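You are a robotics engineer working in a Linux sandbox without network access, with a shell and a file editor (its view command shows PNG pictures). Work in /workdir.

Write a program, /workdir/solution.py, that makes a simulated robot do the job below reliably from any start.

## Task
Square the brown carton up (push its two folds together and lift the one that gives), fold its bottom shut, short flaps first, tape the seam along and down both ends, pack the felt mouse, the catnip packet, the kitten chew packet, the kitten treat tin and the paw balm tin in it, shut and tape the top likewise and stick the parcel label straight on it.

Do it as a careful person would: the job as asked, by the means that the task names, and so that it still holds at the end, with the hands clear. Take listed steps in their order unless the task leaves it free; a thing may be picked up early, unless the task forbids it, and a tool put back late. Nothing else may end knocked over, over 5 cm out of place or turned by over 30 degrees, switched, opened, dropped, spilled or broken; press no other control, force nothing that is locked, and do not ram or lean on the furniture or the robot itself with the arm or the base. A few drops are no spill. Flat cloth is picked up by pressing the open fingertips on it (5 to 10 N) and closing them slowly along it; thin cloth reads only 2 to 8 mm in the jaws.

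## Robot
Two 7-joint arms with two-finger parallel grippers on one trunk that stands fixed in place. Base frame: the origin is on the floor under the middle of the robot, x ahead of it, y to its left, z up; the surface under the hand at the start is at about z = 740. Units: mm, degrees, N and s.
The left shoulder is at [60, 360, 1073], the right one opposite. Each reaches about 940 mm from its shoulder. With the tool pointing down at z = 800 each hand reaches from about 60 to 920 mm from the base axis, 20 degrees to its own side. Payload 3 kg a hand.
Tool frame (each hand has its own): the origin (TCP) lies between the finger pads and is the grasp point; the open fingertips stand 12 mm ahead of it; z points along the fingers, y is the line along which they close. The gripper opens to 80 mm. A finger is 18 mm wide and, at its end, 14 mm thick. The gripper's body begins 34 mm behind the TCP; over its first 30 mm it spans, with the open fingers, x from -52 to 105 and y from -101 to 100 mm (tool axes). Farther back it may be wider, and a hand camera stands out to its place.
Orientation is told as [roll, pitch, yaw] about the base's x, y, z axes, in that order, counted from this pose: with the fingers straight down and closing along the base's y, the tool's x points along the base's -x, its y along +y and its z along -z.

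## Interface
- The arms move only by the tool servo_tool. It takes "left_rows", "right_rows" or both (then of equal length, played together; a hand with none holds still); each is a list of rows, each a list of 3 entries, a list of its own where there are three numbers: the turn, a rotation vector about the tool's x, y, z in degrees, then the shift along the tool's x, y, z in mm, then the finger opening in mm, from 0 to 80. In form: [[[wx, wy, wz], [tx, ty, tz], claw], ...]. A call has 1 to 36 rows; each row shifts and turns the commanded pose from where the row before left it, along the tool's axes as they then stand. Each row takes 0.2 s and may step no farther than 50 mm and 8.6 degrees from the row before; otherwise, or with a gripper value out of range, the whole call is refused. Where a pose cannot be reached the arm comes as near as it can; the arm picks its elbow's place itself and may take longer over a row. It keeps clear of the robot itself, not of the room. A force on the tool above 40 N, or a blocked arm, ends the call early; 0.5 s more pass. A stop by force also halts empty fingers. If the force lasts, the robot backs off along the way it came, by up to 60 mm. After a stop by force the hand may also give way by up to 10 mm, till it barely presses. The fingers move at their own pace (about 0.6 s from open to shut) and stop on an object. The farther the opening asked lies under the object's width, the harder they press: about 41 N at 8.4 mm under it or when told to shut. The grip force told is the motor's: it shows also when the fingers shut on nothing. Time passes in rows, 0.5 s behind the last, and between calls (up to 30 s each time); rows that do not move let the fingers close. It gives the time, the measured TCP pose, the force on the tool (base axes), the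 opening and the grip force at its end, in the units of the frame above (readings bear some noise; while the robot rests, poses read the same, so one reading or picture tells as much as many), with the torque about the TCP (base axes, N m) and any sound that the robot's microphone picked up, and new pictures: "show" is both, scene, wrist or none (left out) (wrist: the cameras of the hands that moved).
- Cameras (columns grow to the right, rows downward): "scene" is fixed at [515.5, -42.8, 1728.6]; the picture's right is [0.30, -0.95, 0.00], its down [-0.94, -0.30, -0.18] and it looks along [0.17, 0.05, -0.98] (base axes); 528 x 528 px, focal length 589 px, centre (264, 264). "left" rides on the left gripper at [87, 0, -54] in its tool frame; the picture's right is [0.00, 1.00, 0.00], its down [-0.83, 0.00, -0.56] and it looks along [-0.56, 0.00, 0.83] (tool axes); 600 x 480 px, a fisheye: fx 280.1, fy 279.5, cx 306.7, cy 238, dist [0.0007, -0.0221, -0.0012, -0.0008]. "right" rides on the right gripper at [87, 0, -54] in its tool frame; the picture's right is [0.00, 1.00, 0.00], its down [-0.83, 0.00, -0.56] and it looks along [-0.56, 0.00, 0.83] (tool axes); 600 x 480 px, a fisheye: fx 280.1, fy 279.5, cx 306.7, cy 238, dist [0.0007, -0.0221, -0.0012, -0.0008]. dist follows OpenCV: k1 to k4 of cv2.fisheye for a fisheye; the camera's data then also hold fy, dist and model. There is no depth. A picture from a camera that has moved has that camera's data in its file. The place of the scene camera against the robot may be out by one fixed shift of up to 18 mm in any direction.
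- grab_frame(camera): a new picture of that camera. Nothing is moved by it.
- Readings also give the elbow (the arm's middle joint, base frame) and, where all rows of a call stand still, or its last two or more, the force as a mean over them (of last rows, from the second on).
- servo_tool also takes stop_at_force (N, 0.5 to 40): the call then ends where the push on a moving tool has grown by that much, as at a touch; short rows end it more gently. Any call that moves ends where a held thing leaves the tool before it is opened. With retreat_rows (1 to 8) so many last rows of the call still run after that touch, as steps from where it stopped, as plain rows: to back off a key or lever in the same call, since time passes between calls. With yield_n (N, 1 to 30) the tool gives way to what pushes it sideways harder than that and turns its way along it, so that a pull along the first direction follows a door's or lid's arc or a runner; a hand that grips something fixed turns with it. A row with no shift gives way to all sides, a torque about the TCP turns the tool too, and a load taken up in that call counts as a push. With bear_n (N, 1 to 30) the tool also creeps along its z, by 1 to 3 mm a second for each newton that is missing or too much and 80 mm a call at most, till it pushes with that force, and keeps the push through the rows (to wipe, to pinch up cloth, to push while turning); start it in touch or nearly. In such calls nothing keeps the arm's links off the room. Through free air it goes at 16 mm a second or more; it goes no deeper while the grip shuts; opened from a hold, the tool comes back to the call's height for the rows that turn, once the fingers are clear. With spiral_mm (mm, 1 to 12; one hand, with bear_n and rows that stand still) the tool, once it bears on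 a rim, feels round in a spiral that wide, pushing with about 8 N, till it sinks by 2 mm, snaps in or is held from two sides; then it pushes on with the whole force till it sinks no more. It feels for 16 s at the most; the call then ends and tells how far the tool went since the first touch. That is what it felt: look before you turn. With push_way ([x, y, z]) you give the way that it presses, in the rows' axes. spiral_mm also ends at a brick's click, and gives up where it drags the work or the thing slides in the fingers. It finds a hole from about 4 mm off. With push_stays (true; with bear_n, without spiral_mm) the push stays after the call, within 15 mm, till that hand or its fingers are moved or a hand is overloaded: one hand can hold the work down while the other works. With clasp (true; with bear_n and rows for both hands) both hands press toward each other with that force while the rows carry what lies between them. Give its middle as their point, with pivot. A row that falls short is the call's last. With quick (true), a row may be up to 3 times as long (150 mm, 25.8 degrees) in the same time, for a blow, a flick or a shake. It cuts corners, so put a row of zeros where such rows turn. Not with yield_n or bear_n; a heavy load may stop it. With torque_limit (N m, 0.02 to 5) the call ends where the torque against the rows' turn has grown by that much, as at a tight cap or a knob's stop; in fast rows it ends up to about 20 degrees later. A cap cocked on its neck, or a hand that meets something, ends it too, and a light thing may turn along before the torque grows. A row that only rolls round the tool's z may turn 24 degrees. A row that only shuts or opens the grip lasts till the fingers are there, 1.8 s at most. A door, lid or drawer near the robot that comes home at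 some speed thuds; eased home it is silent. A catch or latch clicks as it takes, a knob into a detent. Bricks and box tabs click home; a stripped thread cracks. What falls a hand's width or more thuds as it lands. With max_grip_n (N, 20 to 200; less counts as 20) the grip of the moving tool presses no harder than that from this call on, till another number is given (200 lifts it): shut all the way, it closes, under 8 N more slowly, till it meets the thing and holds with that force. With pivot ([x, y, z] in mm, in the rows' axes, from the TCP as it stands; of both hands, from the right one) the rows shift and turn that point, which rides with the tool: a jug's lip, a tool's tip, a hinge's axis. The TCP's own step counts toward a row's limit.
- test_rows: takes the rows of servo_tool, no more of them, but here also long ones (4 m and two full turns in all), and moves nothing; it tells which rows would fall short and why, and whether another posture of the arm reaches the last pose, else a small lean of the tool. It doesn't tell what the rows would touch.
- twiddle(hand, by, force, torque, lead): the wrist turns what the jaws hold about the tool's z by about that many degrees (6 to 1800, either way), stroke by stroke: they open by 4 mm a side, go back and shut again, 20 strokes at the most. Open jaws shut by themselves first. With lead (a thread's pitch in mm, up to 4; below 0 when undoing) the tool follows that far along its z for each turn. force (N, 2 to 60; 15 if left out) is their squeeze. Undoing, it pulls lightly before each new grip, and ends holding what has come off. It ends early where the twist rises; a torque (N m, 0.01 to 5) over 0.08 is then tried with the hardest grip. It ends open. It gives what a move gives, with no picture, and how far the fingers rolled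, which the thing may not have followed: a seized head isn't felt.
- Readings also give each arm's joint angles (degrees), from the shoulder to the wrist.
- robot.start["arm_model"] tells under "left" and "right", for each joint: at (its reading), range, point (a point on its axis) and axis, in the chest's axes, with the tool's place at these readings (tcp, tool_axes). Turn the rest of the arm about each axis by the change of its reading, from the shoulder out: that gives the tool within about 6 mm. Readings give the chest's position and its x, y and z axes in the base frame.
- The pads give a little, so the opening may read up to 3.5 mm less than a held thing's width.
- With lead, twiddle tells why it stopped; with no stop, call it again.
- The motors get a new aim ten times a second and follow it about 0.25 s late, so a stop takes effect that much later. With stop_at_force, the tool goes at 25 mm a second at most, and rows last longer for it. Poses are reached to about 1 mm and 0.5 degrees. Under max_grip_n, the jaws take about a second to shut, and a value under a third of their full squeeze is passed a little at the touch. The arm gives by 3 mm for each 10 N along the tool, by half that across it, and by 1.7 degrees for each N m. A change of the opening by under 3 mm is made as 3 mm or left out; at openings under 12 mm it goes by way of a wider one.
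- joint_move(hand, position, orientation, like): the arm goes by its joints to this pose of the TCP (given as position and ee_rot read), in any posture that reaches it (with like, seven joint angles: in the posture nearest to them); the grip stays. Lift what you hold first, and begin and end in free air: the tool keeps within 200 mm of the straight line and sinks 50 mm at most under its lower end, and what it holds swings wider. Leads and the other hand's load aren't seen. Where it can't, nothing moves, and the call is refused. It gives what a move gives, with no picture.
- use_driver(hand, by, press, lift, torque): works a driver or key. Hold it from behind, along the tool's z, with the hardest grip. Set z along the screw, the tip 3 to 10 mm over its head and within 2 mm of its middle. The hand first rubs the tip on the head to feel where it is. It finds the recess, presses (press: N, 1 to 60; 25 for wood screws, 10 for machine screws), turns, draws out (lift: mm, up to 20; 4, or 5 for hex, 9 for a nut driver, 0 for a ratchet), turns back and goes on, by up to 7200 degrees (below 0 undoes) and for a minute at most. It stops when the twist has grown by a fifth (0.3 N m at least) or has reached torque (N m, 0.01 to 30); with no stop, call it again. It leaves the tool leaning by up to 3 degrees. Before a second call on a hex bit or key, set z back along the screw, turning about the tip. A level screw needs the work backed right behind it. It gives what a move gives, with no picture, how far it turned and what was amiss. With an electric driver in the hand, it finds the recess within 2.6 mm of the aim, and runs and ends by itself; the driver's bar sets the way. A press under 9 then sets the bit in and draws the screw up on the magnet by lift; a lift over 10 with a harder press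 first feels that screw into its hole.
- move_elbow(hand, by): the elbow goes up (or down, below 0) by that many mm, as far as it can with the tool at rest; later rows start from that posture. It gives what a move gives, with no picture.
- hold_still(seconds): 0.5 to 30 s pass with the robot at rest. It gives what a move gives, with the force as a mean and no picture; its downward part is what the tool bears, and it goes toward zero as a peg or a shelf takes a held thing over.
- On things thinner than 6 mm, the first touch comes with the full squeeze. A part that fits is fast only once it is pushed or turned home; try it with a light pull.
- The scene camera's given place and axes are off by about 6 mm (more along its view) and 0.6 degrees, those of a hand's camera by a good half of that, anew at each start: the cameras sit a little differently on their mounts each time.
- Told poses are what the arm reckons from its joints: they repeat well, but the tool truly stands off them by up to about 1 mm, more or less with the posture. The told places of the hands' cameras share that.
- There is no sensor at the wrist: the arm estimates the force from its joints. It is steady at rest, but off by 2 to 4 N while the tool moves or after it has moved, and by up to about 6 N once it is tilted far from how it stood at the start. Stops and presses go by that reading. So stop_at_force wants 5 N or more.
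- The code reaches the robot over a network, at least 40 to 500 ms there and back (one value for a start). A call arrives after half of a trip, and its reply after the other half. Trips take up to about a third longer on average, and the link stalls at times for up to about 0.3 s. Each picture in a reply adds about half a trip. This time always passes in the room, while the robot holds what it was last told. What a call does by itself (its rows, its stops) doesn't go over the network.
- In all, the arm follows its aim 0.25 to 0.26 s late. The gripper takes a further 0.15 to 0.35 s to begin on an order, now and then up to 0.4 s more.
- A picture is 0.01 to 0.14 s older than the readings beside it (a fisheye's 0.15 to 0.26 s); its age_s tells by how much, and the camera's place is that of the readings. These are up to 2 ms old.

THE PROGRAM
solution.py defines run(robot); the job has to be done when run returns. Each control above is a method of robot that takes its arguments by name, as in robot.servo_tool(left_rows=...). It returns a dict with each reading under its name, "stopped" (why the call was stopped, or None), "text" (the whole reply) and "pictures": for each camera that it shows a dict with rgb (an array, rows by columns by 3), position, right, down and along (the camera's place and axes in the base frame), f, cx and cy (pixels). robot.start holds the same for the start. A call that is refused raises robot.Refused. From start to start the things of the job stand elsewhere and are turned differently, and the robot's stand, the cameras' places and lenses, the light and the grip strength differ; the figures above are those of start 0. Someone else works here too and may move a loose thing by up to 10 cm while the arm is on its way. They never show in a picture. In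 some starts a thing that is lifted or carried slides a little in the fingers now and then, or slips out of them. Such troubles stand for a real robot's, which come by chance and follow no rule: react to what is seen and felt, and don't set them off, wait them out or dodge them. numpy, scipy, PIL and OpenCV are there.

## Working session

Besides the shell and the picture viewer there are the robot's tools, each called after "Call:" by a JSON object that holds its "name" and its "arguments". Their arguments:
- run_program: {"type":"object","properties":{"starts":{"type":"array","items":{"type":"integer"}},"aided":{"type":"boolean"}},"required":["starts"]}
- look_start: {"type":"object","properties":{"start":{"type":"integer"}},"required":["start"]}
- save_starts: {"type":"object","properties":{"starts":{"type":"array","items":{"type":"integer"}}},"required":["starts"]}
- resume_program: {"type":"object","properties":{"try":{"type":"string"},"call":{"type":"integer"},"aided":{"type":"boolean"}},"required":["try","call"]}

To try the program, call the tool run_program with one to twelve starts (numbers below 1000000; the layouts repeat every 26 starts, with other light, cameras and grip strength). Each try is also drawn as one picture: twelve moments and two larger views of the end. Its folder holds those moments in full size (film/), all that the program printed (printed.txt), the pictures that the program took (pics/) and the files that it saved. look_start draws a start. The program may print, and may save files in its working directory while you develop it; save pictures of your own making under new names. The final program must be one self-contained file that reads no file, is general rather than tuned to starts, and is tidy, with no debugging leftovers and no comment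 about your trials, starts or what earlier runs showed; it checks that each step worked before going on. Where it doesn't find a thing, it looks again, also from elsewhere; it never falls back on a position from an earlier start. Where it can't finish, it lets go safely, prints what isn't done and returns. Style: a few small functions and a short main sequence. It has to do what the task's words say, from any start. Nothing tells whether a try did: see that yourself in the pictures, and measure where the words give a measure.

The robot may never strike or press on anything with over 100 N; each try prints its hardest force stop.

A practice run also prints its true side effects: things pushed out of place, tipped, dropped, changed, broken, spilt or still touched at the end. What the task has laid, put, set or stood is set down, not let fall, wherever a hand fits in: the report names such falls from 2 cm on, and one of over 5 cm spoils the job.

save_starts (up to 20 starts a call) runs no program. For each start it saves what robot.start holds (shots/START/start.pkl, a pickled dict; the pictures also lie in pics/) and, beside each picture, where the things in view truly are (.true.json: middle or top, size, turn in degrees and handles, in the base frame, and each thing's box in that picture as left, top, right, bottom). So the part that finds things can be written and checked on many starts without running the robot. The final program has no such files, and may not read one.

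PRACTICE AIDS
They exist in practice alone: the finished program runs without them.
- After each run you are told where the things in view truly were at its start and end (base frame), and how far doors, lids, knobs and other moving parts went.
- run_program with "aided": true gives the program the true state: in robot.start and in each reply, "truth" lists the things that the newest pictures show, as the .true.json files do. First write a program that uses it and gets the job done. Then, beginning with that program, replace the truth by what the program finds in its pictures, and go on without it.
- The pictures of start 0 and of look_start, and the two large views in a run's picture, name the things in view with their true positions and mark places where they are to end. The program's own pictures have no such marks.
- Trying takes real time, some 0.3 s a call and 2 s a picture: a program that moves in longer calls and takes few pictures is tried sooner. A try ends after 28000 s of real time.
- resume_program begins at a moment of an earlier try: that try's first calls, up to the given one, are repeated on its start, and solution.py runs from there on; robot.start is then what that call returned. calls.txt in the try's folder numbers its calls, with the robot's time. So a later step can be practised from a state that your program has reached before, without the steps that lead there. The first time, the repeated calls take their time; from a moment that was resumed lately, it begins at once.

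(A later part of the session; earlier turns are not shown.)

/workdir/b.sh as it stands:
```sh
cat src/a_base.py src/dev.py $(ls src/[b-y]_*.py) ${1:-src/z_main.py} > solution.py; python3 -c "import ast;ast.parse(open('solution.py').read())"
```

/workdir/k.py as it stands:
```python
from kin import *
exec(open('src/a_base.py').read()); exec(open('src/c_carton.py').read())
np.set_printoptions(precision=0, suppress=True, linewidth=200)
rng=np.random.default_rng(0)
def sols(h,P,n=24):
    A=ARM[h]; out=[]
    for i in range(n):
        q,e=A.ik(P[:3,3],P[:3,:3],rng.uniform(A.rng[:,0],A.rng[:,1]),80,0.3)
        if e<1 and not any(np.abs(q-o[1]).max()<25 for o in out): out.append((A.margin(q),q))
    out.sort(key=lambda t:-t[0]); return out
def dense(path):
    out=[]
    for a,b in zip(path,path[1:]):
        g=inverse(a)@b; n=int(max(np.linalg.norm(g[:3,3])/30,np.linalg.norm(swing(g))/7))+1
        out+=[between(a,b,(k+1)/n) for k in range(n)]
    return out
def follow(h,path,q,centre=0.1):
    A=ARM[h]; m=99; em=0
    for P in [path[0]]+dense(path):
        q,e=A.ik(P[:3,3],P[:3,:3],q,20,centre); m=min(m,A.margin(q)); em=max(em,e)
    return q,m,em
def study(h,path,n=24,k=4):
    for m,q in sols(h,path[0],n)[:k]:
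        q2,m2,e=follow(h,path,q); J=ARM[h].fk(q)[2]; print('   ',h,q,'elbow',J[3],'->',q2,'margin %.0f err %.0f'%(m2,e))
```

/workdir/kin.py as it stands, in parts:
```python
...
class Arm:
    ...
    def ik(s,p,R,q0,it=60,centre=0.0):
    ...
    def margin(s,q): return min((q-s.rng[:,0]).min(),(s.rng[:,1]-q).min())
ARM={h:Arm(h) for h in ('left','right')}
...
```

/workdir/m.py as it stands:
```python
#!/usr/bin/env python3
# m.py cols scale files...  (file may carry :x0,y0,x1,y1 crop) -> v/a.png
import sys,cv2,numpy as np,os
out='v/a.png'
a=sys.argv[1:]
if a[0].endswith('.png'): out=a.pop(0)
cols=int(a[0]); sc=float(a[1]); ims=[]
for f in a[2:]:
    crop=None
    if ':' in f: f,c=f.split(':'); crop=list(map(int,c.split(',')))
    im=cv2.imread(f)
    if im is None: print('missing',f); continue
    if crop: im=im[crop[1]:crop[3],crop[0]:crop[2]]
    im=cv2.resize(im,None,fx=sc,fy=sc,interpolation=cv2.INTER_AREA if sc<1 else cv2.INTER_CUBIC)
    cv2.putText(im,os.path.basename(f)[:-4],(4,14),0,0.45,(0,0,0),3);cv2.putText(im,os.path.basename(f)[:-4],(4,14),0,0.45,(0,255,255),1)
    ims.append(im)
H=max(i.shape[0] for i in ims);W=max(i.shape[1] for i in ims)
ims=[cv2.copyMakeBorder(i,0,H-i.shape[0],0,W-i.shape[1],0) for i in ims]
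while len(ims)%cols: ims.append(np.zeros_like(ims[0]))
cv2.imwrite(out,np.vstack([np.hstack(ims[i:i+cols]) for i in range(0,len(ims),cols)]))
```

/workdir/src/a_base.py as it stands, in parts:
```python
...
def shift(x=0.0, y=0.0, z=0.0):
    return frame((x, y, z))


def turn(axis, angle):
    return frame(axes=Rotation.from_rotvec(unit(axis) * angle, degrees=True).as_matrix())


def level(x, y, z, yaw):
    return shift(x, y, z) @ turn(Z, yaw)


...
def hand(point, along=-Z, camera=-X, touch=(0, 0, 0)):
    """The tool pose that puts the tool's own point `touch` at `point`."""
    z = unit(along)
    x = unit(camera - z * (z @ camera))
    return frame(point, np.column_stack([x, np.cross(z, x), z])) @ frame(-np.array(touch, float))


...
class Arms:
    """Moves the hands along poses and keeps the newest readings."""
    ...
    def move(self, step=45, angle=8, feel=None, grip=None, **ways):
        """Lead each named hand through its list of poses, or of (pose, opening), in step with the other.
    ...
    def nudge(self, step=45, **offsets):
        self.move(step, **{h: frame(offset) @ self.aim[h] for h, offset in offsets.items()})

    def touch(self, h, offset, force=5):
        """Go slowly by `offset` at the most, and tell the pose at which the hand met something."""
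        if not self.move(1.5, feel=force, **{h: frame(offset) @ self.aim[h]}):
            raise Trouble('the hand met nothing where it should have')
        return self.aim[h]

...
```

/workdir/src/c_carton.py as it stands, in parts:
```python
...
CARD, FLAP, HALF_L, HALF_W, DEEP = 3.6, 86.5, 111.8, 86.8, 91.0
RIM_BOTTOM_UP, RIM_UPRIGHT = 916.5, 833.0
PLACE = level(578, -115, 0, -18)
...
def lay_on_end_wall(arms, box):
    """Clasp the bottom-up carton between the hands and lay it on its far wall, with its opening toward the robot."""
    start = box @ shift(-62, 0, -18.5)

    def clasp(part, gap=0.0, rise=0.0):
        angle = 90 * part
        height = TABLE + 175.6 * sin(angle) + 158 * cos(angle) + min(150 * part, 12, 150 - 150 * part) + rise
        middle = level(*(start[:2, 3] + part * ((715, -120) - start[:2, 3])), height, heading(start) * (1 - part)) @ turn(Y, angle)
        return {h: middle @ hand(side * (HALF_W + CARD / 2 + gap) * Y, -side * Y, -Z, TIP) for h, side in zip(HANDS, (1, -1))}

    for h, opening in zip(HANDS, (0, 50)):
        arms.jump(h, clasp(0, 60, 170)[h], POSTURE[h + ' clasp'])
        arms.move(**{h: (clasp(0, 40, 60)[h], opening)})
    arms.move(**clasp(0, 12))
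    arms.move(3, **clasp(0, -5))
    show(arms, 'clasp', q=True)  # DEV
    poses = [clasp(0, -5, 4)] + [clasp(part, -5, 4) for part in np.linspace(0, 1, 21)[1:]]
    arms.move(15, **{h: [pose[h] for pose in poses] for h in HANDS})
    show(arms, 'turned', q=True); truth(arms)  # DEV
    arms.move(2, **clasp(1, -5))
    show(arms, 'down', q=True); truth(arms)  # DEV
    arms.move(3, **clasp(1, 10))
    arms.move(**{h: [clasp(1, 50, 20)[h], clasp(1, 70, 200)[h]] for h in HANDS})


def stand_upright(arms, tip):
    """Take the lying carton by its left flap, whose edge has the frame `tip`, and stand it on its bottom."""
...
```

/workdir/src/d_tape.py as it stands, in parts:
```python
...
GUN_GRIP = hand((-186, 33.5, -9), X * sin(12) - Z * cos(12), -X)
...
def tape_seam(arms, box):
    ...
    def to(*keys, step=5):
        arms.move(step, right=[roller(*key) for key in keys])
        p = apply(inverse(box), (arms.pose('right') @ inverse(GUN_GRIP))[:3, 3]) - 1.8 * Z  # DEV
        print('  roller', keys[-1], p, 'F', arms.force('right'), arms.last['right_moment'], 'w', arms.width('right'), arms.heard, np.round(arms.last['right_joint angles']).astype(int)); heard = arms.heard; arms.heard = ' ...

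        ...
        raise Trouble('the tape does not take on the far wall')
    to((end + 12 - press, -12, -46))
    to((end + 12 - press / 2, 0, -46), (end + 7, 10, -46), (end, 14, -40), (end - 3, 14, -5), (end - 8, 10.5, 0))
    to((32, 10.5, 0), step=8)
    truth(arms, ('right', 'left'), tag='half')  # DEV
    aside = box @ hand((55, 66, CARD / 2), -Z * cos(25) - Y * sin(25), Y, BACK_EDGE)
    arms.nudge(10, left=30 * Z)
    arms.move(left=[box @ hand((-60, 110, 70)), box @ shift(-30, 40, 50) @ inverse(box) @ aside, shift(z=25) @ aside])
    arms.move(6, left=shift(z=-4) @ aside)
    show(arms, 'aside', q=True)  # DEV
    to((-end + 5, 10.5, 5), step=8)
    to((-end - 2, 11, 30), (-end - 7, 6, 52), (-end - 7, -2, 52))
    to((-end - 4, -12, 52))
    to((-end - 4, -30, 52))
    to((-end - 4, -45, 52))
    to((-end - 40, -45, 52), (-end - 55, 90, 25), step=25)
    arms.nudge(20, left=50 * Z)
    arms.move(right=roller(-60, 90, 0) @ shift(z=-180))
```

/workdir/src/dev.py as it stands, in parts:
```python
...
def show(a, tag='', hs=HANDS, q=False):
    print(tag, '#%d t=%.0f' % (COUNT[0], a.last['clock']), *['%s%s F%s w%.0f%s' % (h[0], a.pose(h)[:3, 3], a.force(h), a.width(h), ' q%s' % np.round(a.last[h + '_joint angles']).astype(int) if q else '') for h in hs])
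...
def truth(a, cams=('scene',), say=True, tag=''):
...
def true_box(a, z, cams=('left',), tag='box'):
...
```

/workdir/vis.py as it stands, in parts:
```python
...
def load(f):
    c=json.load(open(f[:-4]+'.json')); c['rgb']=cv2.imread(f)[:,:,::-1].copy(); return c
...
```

Call:
{"name": "resume_program", "arguments": {"try": "049_start104", "call": 101, "aided": true}}

```text
start 104: the program crashed; ended at 301 s after 20 calls; force stops 0; side effects: none; picture: runs/050_start104/film.png
truly, at the start (base frame, mm): brown carton middle [666.0, -18.0, 742.0], turned -90.0 degrees; felt mouse middle [661.0, 173.0, 762.0], turned 0.0 degrees; brown carton inside top [627.0, -18.0, 828.0], turned -90.0 degrees; catnip packet middle [836.0, 313.0, 766.0], turned -88.0 degrees; kitten chew packet middle [752.0, 315.0, 767.0], turned -93.0 degrees; kitten treat tin middle [836.0, 193.0, 771.0], turned -90.0 degrees; paw balm tin middle [756.0, 215.0, 764.0], turned -90.0 degrees; parcel label middle [583.0, 297.0, 825.0], turned -90.0 degrees; label feeder middle [609.0, 297.0, 787.0], turned -90.0 degrees; goods board middle [700.0, 255.0, 745.0], turned -90.0 degrees; brown carton back bottom flap middle [576.0, -188.0, 752.0], turned to 0.0 degrees (shut 90.0, open 0.0); brown carton front bottom flap middle [577.0, -18.0, 742.0], turned to 0.0 degrees (shut 90.0, open 0.0); brown carton left bottom flap middle [581.0, 7.0, 749.0], turned to 0.0 degrees (shut 90.0, open 0.0); brown carton back wall middle [665.0, -188.0, 752.0], turned to 178.0 degrees (shut 90.0, open 0.0); brown carton left wall middle [666.0, 7.0, 749.0], turned to 2.0 degrees (shut 90.0, open 0.0); tea towel middle [450.0, 702.0, 882.0], its own corners [[283.0, 815.0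, 880.0], [285.0, 811.0, 882.0], [292.0, 812.0, 883.0], [296.0, 812.0, 886.0]], 27% lying open
truly, at the end (base frame, mm): brown carton middle [689.0, -204.0, 853.0], turned 90.0 degrees; felt mouse middle [661.0, 173.0, 762.0], turned 0.0 degrees; catnip packet middle [836.0, 313.0, 766.0], turned -88.0 degrees; kitten chew packet middle [752.0, 315.0, 767.0], turned -93.0 degrees; kitten treat tin middle [836.0, 193.0, 771.0], turned -90.0 degrees; paw balm tin middle [756.0, 215.0, 764.0], turned -90.0 degrees; parcel label middle [583.0, 297.0, 825.0], turned -90.0 degrees; brown carton left wall middle [689.0, -121.0, 965.0], turned to 87.8 degrees (shut 90.0, open 0.0); brown carton left top flap middle [604.0, -122.0, 965.0], turned to 0.0 degrees (shut 90.0, open 0.0); brown carton left bottom flap middle [730.0, -121.0, 922.0], turned to 89.9 degrees (shut 90.0, open 0.0); brown carton back wall middle [688.0, -30.0, 854.0], turned to 92.2 degrees (shut 90.0, open 0.0); brown carton back bottom flap middle [734.0, -73.0, 852.0], turned to 90.2 degrees (shut 90.0, open 0.0); brown carton back top flap middle [599.0, -31.0, 854.0], turned to 0.4 degrees (shut 90.0, open 0.0); brown carton front top flap middle [600.0, -204.0, 853.0], turned to 0.9 degrees (shut 90.0, open 0.0); brown carton front bottom flap middle [734.0, -160.0, 855.0], turned to 90.2 degrees (shut 90.0, open 0.0); blue tape gun middle [745.0, -450.0, 779.0], turned 16.0 degrees
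truly, parts that move: brown carton back bottom flap turns from 90 (shut) to 0 (open) degrees: 0 at the start, 0 to 90.3 on the way, 90.2 at the end; brown carton front bottom flap turns from 90 (shut) to 0 (open) degrees: 0 at the start, 0 to 90.3 on the way, 90.2 at the end; brown carton left bottom flap turns from 90 (shut) to 0 (open) degrees: 0 at the start, 0 to 90 on the way, 89.9 at the end; brown carton back wall turns from 90 (shut) to 0 (open) degrees: 178 at the start, 92.2 to 178 on the way, 92.2 at the end; brown carton left wall turns from 90 (shut) to 0 (open) degrees: 2 at the start, 2 to 87.8 on the way, 87.8 at the end; brown carton right bottom flap turns from 90 (shut) to 0 (open) degrees: 89.7 at the start, 89.7 to 90 on the way, 90 at the end; brown carton left top flap turns from 90 (shut) to 0 (open) degrees: 0 at the start, 0 to 0 on the way, 0 at the end; brown carton front top flap turns from 90 (shut) to 0 (open) degrees: 1.1 at the start, 0.9 to 1.1 on the way, 0.9 at the end
  TRUE near #3 BBF:90 BW:92 C[546, -199, 871] y-18 t90 FBF:90 LBF:90 LTF:0 LW:88 RBF:90 RW:88
  TRUE far #5 BBF:90 BTF:0 BW:92 C[546, -199, 871] y-18 t90 FBF:90 LBF:90 RBF:90 RTF:-0 RW:88
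clasp #12 t=283 l[550.3  -2.6 897.7] F[1.  9.7 1.5] w0 q[  -2   42   20  109   79   81 -148] r[ 485.8 -193.4  898.1] F[-4.6 -8.3  2.5] w50 q[  -6   20    2  148  104   86 -169]
turned #13 t=290 l[716.7 -18.7 918.8] F[-3.3  6.5  0.1] w0 q[  2  53  20  85  90  69 -48] r[ 715.3 -220.3  919.8] F[-0.8 -5.7  2.1] w50 q[ -8  48   2  92  84  93 -50]
  TRUE  #14 BBF:90 BTF:0 BW:92 C[689, -206, 860] y91 t90 FBF:90 FTF:1 LBF:90 LTF:0 LW:88
down #15 t=292 l[716.7 -20.2 918.2] F[-2.3  6.1  4.8] w0 q[  2  54  20  85  90  69 -49] r[ 715.7 -221.7  918. ] F[-0.2 -8.3  5.7] w51 q[ -8  48   2  91  84  93 -50]
  TRUE  #16 BBF:90 BTF:0 BW:92 C[689, -207, 858] y90 t89 FBF:90 FTF:1 LBF:90 LTF:0 LW:88
Traceback (most recent call last):
  File "solution.py", line 99, in call
    reply = getattr(self.robot, control)(**arguments)
Refused: it found no way there; nothing moved

During handling of the above exception, another exception occurred:

Traceback (most recent call last):
  File "solution.py", line 458, in run
    arms.jump('left', hand((560, 50, 1120)), POSTURE['left down'])
    ~~~~~~~~~^^^^^^^^^^^^^^^^^^^^^^^^^^^^^^^^^^^^^^^^^^^^^^^^^^^^^
  File "solution.py", line 152, in jump
    self.call('joint_move', hand=h, position=pose[:3, 3].tolist(), orientation=angles.tolist(), like=list(posture))
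    ~~~~~~~~~^^^^^^^^^^^^^^^^^^^^^^^^^^^^^^^^^^^^^^^^^^^^^^^^^^^^^^^^^^^^^^^^^^^^^^^^^^^^^^^^^^^^^^^^^^^^^^^^^^^^^^
  File "solution.py", line 101, in call
    raise Trouble('the robot refused a move: %s' % why)
<run_path>.Trouble: the robot refused a move: it found no way there; nothing moved
```

```bash
cd /workdir && ./m.py 2 1 runs/050_start104/pics/*_right.png runs/050_start104/pics/*_scene.png; tail -22 runs/050_start104/calls.txt
```

```text
99 248.7 s servo_tool
100 250.7 s servo_tool
101 252.5 s servo_tool
102 254.2 s servo_tool
103 257.1 s servo_tool
104 257.6 s grab_frame
105 263.7 s servo_tool
106 264.2 s grab_frame
107 268.5 s servo_tool
108 271.5 s joint_move
109 273.6 s servo_tool
110 278.0 s joint_move
111 279.5 s servo_tool
112 281.0 s servo_tool
113 283.2 s servo_tool
114 289.5 s servo_tool
115 289.9 s grab_frame
116 291.5 s servo_tool
117 291.9 s grab_frame
118 294.2 s servo_tool
119 296.4 s servo_tool
120 300.2 s joint_move
```

View /workdir/v/a.png

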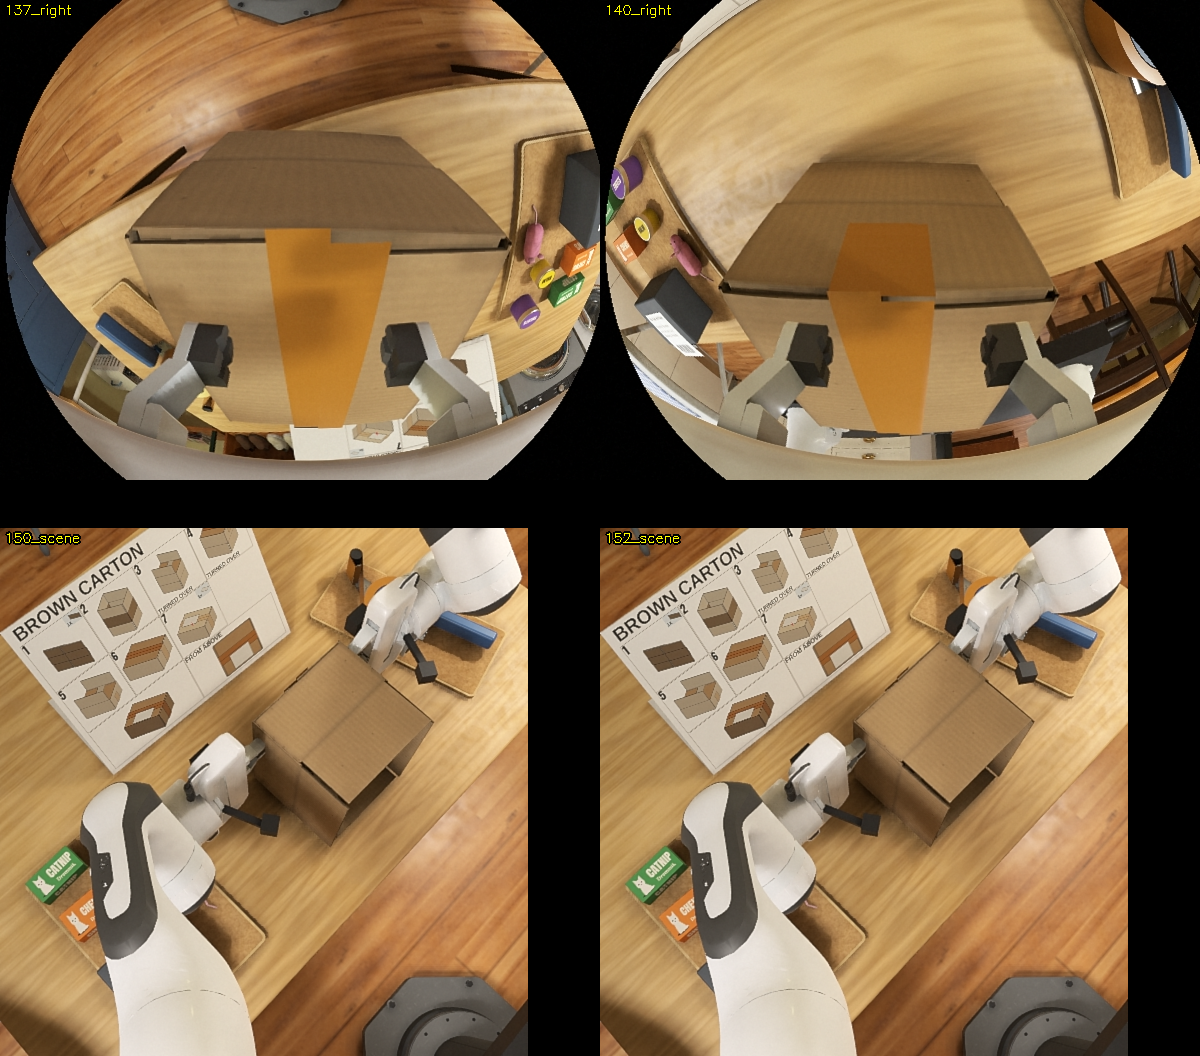

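```bash
cd /workdir && python3 - <<'E'
p='src/d_tape.py'; s=open(p).read()
s=s.replace('''    to((-end - 2, 11, 30), (-end - 7, 6, 52), (-end - 7, -2, 52))
    to((-end - 4, -12, 52))
    to((-end - 4, -30, 52))
    to((-end - 4, -45, 52))
''','''    to((-end - 4, 11, 30), (-end - 14, 8, 52), (-end - 19, -2, 52), (-end - 18, -14, 52))
    to((-end - 4, -16, 52), step=3)
    to((-end - 4, -30, 52))
    to((-end - 4, -45, 52))
''')
s=s.replace('''    arms.move(6, left=shift(z=-4) @ aside)
''','''    arms.move(6, left=shift(z=8) @ aside)
    arms.touch('left', -20 * Z)
    arms.nudge(2, left=-3 * Z)
''')
open(p,'w').write(s)
p='src/c_carton.py'; s=open(p).read()
s=s.replace("arms.move(2, **clasp(1, -5))","arms.move(2, **clasp(1, -5, -2))").replace("arms.move(3, **clasp(1, 10))","arms.move(3, **clasp(1, 10, -2))")
open(p,'w').write(s)
E
cat > t_main.py <<'E'
def run(robot):
    arms = Arms(robot)
    show(arms, q=True)
    arms.move(left=hand((560, 50, 1120)))
    show(arms, q=True)
    T = truth(arms, ('left', 'scene'), tag='lying')
    tip = shift(*T['brown carton back top flap']['centre']) @ shift(-43.3, 0, 5)
    stand_upright(arms, tip)
    arms.move(left=PLACE @ hand((0, 10, 1000), -Z, Y))
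    true_box(arms, RIM_UPRIGHT)
    T = truth(arms, ('left', 'scene'), tag='upright')
    print({k: (e['centre'], e.get('yaw'), e.get('tilt')) for k, e in T.items() if 'carton' in k})
E
sh b.sh t_main.py
```

```text
(no output)
```

Call:
{"name": "resume_program", "arguments": {"try": "050_start104", "call": 120, "aided": true}}

```text
start 104: the program crashed; ended at 351 s after 27 calls; force stops 0; side effects: none; picture: runs/051_start104/film.png
truly, at the start (base frame, mm): brown carton middle [666.0, -18.0, 742.0], turned -90.0 degrees; felt mouse middle [661.0, 173.0, 762.0], turned 0.0 degrees; brown carton inside top [627.0, -18.0, 828.0], turned -90.0 degrees; catnip packet middle [836.0, 313.0, 766.0], turned -88.0 degrees; kitten chew packet middle [752.0, 315.0, 767.0], turned -93.0 degrees; kitten treat tin middle [836.0, 193.0, 771.0], turned -90.0 degrees; paw balm tin middle [756.0, 215.0, 764.0], turned -90.0 degrees; parcel label middle [583.0, 297.0, 825.0], turned -90.0 degrees; label feeder middle [609.0, 297.0, 787.0], turned -90.0 degrees; goods board middle [700.0, 255.0, 745.0], turned -90.0 degrees; brown carton back bottom flap middle [576.0, -188.0, 752.0], turned to 0.0 degrees (shut 90.0, open 0.0); brown carton front bottom flap middle [577.0, -18.0, 742.0], turned to 0.0 degrees (shut 90.0, open 0.0); brown carton left bottom flap middle [581.0, 7.0, 749.0], turned to 0.0 degrees (shut 90.0, open 0.0); brown carton back wall middle [665.0, -188.0, 752.0], turned to 178.0 degrees (shut 90.0, open 0.0); brown carton left wall middle [666.0, 7.0, 749.0], turned to 2.0 degrees (shut 90.0, open 0.0); tea towel middle [450.0, 702.0, 882.0], its own corners [[283.0, 815.0, 880.0], [285.0, 811.0, 882.0], [292.0, 812.0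, 883.0], [296.0, 812.0, 886.0]], 27% lying open
truly, at the end (base frame, mm): brown carton middle [575.0, -209.0, 787.0], turned 165.0 degrees; felt mouse middle [661.0, 173.0, 762.0], turned 0.0 degrees; brown carton inside top [598.0, -125.0, 748.0], turned 165.0 degrees; catnip packet middle [836.0, 313.0, 766.0], turned -88.0 degrees; kitten chew packet middle [752.0, 315.0, 767.0], turned -93.0 degrees; kitten treat tin middle [836.0, 193.0, 771.0], turned -90.0 degrees; paw balm tin middle [756.0, 215.0, 764.0], turned -90.0 degrees; parcel label middle [583.0, 297.0, 825.0], turned -90.0 degrees; brown carton right top flap middle [487.0, -96.0, 872.0], turned to 0.5 degrees (shut 90.0, open 0.0); brown carton back top flap middle [619.0, -18.0, 871.0], turned to -29.8 degrees (shut 90.0, open 0.0); brown carton front top flap middle [575.0, -209.0, 876.0], turned to -0.1 degrees (shut 90.0, open 0.0); brown carton left top flap middle [703.0, -152.0, 872.0], turned to 0.0 degrees (shut 90.0, open 0.0); brown carton back wall middle [613.0, -39.0, 787.0], turned to 92.3 degrees (shut 90.0, open 0.0); brown carton right wall middle [486.0, -95.0, 787.0], turned to 87.7 degrees (shut 90.0, open 0.0); brown carton left wall middle [703.0, -152.0, 787.0], turned to 87.7 degrees (shut 90.0, open 0.0); brown carton right bottom flap middle [528.0, -105.0, 746.0], turned to 89.9 degrees (shut 90.0, open 0.0)
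truly, parts that move: brown carton back bottom flap turns from 90 (shut) to 0 (open) degrees: 0 at the start, 0 to 90.3 on the way, 90.1 at the end; brown carton front bottom flap turns from 90 (shut) to 0 (open) degrees: 0 at the start, 0 to 90.3 on the way, 90.1 at the end; brown carton left bottom flap turns from 90 (shut) to 0 (open) degrees: 0 at the start, 0 to 90 on the way, 89.9 at the end; brown carton back wall turns from 90 (shut) to 0 (open) degrees: 178 at the start, 92.2 to 178 on the way, 92.3 at the end; brown carton left wall turns from 90 (shut) to 0 (open) degrees: 2 at the start, 2 to 87.8 on the way, 87.7 at the end; brown carton right bottom flap turns from 90 (shut) to 0 (open) degrees: 90 at the start, 89.9 to 90 on the way, 89.9 at the end; brown carton right wall turns from 90 (shut) to 0 (open) degrees: 87.7 at the start, 87.7 to 87.8 on the way, 87.7 at the end; brown carton left top flap turns from 90 (shut) to 0 (open) degrees: 0 at the start, 0 to 0 on the way, 0 at the end
714.7   51.3 1115.1] F[-1.  -2.2 -2. ] w0 q[ -5  30  19  94  88  75 -34] r[ 680.8 -399.9 1099.8] F[-1.4 -0.5  0.7] w50 q[-65  32  76  97 -32  77 -74]
 #1 t=304 l[ 559.8   49.6 1120.6] F[-2.  -0.9 -1.3] w0 q[ 18   5  14 105  -2  70  33] r[ 679.9 -400.4 1100.2] F[-2.2  1.7  3.3] w50 q[-65  32  76  97 -32  76 -74]
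  TRUE lying #3 BBF:90 BTF:0 BW:92 C[689, -204, 853] y90 t88 FBF:90 FTF:1 LBF:90 LTF:0 LW:88 RBF:90
pinch #7 t=314 l[580.5 -31.1 858.6] F[-0.9 -0.8 -0.1] w3 q[  54   39   -5  119 -127   74  -16] r[ 680.3 -400.  1100.1] F[0.1 0.5 2. ] w50 q[-65  32  76  97 -32  76 -74]
half #8 t=317 l[612.6 -32.9 957.1] F[-2.4 -0.8 -1.2] w3 q[ 38  22  -2 114 -84  26 -69] r[ 680.2 -400.  1100.2] F[-1.2  1.5  0.9] w50 q[-65  32  76  97 -32  76 -74]
  TRUE  #9 BBF:90 BTF:-1 BW:92 C[698, -205, 882] y-180 t89 FTF:1 LTF:0 LW:88 RBF:90 RTF:0 RW:88
up #10 t=320 l[649.5 -35.4 920.1] F[-1.6 -1.9 -2.2] w3 q[  16   40   22   86  -17   57 -137] r[ 679.9 -400.  1100.2] F[-2.1  0.1  1.3] w50 q[-65  32  76  97 -32  76 -74]
  TRUE  #11 BBF:90 BTF:-3 BW:92 C[652, -205, 802] y180 t87 FTF:1 LTF:0 LW:88 RTF:0 RW:88
   #14 NOTE stopped in row 9 (left hand): the force on the tool changed by as much as was asked; the commanded pose now lies on the row's line, as far along as the tool got
   #16 NOTE stopped in row 9 (right hand): the force on the tool changed by as much as was asked; the commanded pose now lies on the row's line, as far along as the tool got
down 63.2 #17 t=334 l[617.5 -41.2 896.2] F[-1.2 -0.8 -0.1] w3 r[ 588.5 -209.8  930.9] F[-1.8  1.3  7.9] w0
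  TRUE  #18 BBF:90 BTF:-0 BW:92 C[575, -209, 787] y165 t90 FTF:1 LTF:0 LW:88 RTF:0 RW:88
splayed #19 t=339 l[627.8  -4.9 885.3] F[-3.1  0.4  0.7] w3 r[ 588.8 -210.   930.9] F[-1.6 -0.3  6.5] w0
  TRUE  #20 BBF:90 BTF:-35 BW:92 C[576, -208, 787] y165 t90 FTF:0 LTF:0 LW:88 RTF:0 RW:88
  TRUE box #25 BTF:-30 BW:92 C[575, -209, 787] y165 t90 FTF:-0 LTF:0 LW:88 RBF:90 RTF:0 RW:88
    box [ 594. -124.  787.] -15.0
  TRUE upright #27 BTF:-30 BW:92 C[575, -209, 787] y165 t90 FTF:-0 LTF:0 LW:88 RBF:90 RTF:0 RW:88
Traceback (most recent call last):
  File "solution.py", line 462, in run
    print({k: (e['centre'], e.get('yaw'), e.get('tilt')) for k, e in T.items() if 'carton' in k})
               ~^^^^^^^^^^
KeyError: 'centre'
```

```bash
cd /workdir && sed -i 's/RIM_BOTTOM_UP, RIM_UPRIGHT = 916.5, 833.0/RIM_BOTTOM_UP, RIM_UPRIGHT = 916.5, 832.5/' src/c_carton.py && cat > k9.py <<'E'
from k import *
exec(open('src/d_tape.py').read())
end=113.6
def roller(box,x,z,p): return box @ shift(x, 0, CARD / 2 + z) @ turn(Y, 90 - p) @ turn(X, 90) @ GUN_GRIP
def best(h,P,q):
    A=ARM[h]; q,e=A.ik(P[:3,3],P[:3,:3],q,80,0.3); return A.margin(q) if e<1 else -e, q
for rim in (916.5,832.5):
  print(rim)
  for x,y,yaw in [(578,-115,-18),(600,-115,-18),(600,-115,-26),(620,-115,-26),(600,-80,-26),(620,-80,-26),(620,-80,-34),(620,-60,-20),(640,-60,-28),(600,-115,-34)]:
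    b=level(x,y,rim,yaw)
    f=best('right',roller(b,138,-42,-46),[-12,60,18,60,73,72,108]); n=best('right',roller(b,-133,-45,52),[-6,-37,58,165,155,60,-15])
    A=ARM['left']; P=b@hand((0,22,-55),-Z,-Y); q,e=A.ik(P[:3,3],P[:3,:3],[40,40,0,95,0,45,100],40)
    print(x,y,yaw,'far %.0f'%f[0],f[1],'near %.0f'%n[0],n[1],'left',q,round(e))
E
python3 k9.py
```

```text
916.5
578 -115 -18 far 10 [ -4.  60.   4.  58.  83.  78. 109.] near 5 [ 40. -23.   6. 169. 158.  51. -38.] left [ 43.  40.  -2.  92.   2.  48. 112.] 0
600 -115 -18 far 4 [ -3.  68.   3.  44.  82.  79. 115.] near 8 [ 32. -20.  11. 166. 154.  53. -35.] left [ 42.  43.  -2.  87.   2.  50. 111.] 0
600 -115 -26 far 12 [ -9.  56.   8.  66.  84.  71. 107.] near -52 [ 13. -17.  37. 160. 164.  50. -37.] left [ 40.  43.  -1.  86.   1.  51. 103.] 0
620 -115 -26 far 8 [ -7.  61.   7.  56.  84.  72. 111.] near -31 [  8. -15.  40. 158. 164.  51. -36.] left [ 39.  46.  -1.  81.   1.  53. 102.] 0
600 -80 -26 far 13 [ -7.  56.  10.  66.  84.  67. 106.] near -82 [ -0. -16.  54. 156. 164.  49. -37.] left [ 38.  39.  -1.  93.   1.  48. 101.] 0
620 -80 -26 far 9 [ -5.  61.   8.  57.  84.  68. 110.] near -62 [ -4. -13.  55. 153. 164.  50. -38.] left [ 37.  42.  -1.  88.   1.  50. 100.] 0
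620 -80 -34 far 17 [-13.  52.  17.  74.  85.  59. 102.] near -97 [-31. -79.  94. 145. 164.  42.  28.] left [36. 43.  0. 87. -0. 50. 93.] 0
620 -60 -20 far -14 [ -0.  77.   8.  30.  79.  73. 119.] near 0 [  5. -13.  44. 155. 164.  52. -35.] left [ 37.  40.  -2.  92.   2.  48. 104.] 0
640 -60 -28 far 6 [ -3.  64.   8.  51.  84.  66. 113.] near -82 [-25.  -8.  75. 147. 164.  48. -43.] left [35. 43. -1. 86.  1. 51. 96.] 0
600 -115 -34 far 19 [-17.  48.  18.  80.  85.  61. 100.] near -111 [-26. -69.  91. 153. 164.  44.  17.] left [39. 44.  1. 85. -1. 51. 96.] 0
832.5
578 -115 -18 far 13 [ -4.  70.   5.  52.  82.  77. 106.] near 4 [ 11.  -4.  33. 169. 160.  69. -45.] left [ 43.  49.  -2.  90.   2.  41. 112.] 0
600 -115 -18 far 3 [ -5.  84.  12.  28.  73.  77. 116.] near 8 [ -8.  -2.  49. 166. 156.  69. -45.] left [ 41.  51.  -2.  85.   2.  44. 110.] 0
600 -115 -26 far 17 [ -9.  65.   9.  60.  84.  70. 102.] near 2 [ -51.   57.   77.  157.  162.   52. -103.] left [ 40.  52.  -1.  84.   1.  44. 103.] 0
620 -115 -26 far 12 [ -7.  72.   7.  49.  83.  71. 107.] near 3 [-49.  53.  77. 155. 161.  50. -98.] left [ 39.  55.  -1.  79.   1.  47. 102.] 0
600 -80 -26 far 17 [ -7.  65.  11.  61.  84.  67. 102.] near -11 [ -44.   62.   76.  153.  164.   53. -109.] left [ 38.  48.  -1.  91.   1.  41. 101.] 0
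620 -80 -26 far 12 [ -5.  71.   8.  50.  84.  68. 107.] near -6 [ -42.   57.   75.  151.  164.   52. -103.] left [ 37.  51.  -1.  86.   1.  43. 100.] 0
620 -80 -34 far 22 [-13.  61.  17.  69.  85.  59.  97.] near -190 [-76. -16. 131. 149. 164.  60. -44.] left [36. 51.  0. 85. -0. 44. 93.] 0
620 -60 -20 far -19 [ -8.  87.  39.  30.  47.  66. 118.] near 6 [-42.  47.  76. 152. 158.  49. -89.] left [ 37.  49.  -2.  90.   2.  41. 104.] 0
640 -60 -28 far 9 [ -3.  76.   9.  42.  84.  66. 110.] near -28 [ -37.   62.   74.  145.  164.   52. -108.] left [35. 52. -1. 84.  1. 44. 96.] 0
600 -115 -34 far 24 [-17.  58.  17.  76.  85.  61.  95.] near -183 [-73. -10. 127. 156. 164.  64. -47.] left [39. 52.  1. 83. -1. 45. 96.] 0
```

```bash
cd /workdir && python3 - <<'E'
import json
for e in json.load(open('shots/0/pics/000_scene.true.json')):
    if 'carton' not in e['name']: print({k:v for k,v in e.items() if k!='box'})
E
./m.py 2 2 runs/051_start104/pics/$(ls runs/051_start104/pics | grep left.png | tail -1) runs/049_start104/pics/136_scene.png:0,250,290,528; tail -5 runs/051_start104/calls.txt
```

```text
143 345.9 s servo_tool
144 349.2 s servo_tool
145 349.6 s grab_frame
146 350.3 s grab_frame
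147 350.9 s grab_frameTraceback (most recent call last):
  File "<stdin>", line 3, in <module>
TypeError: string indices must be integers, not 'str'
```

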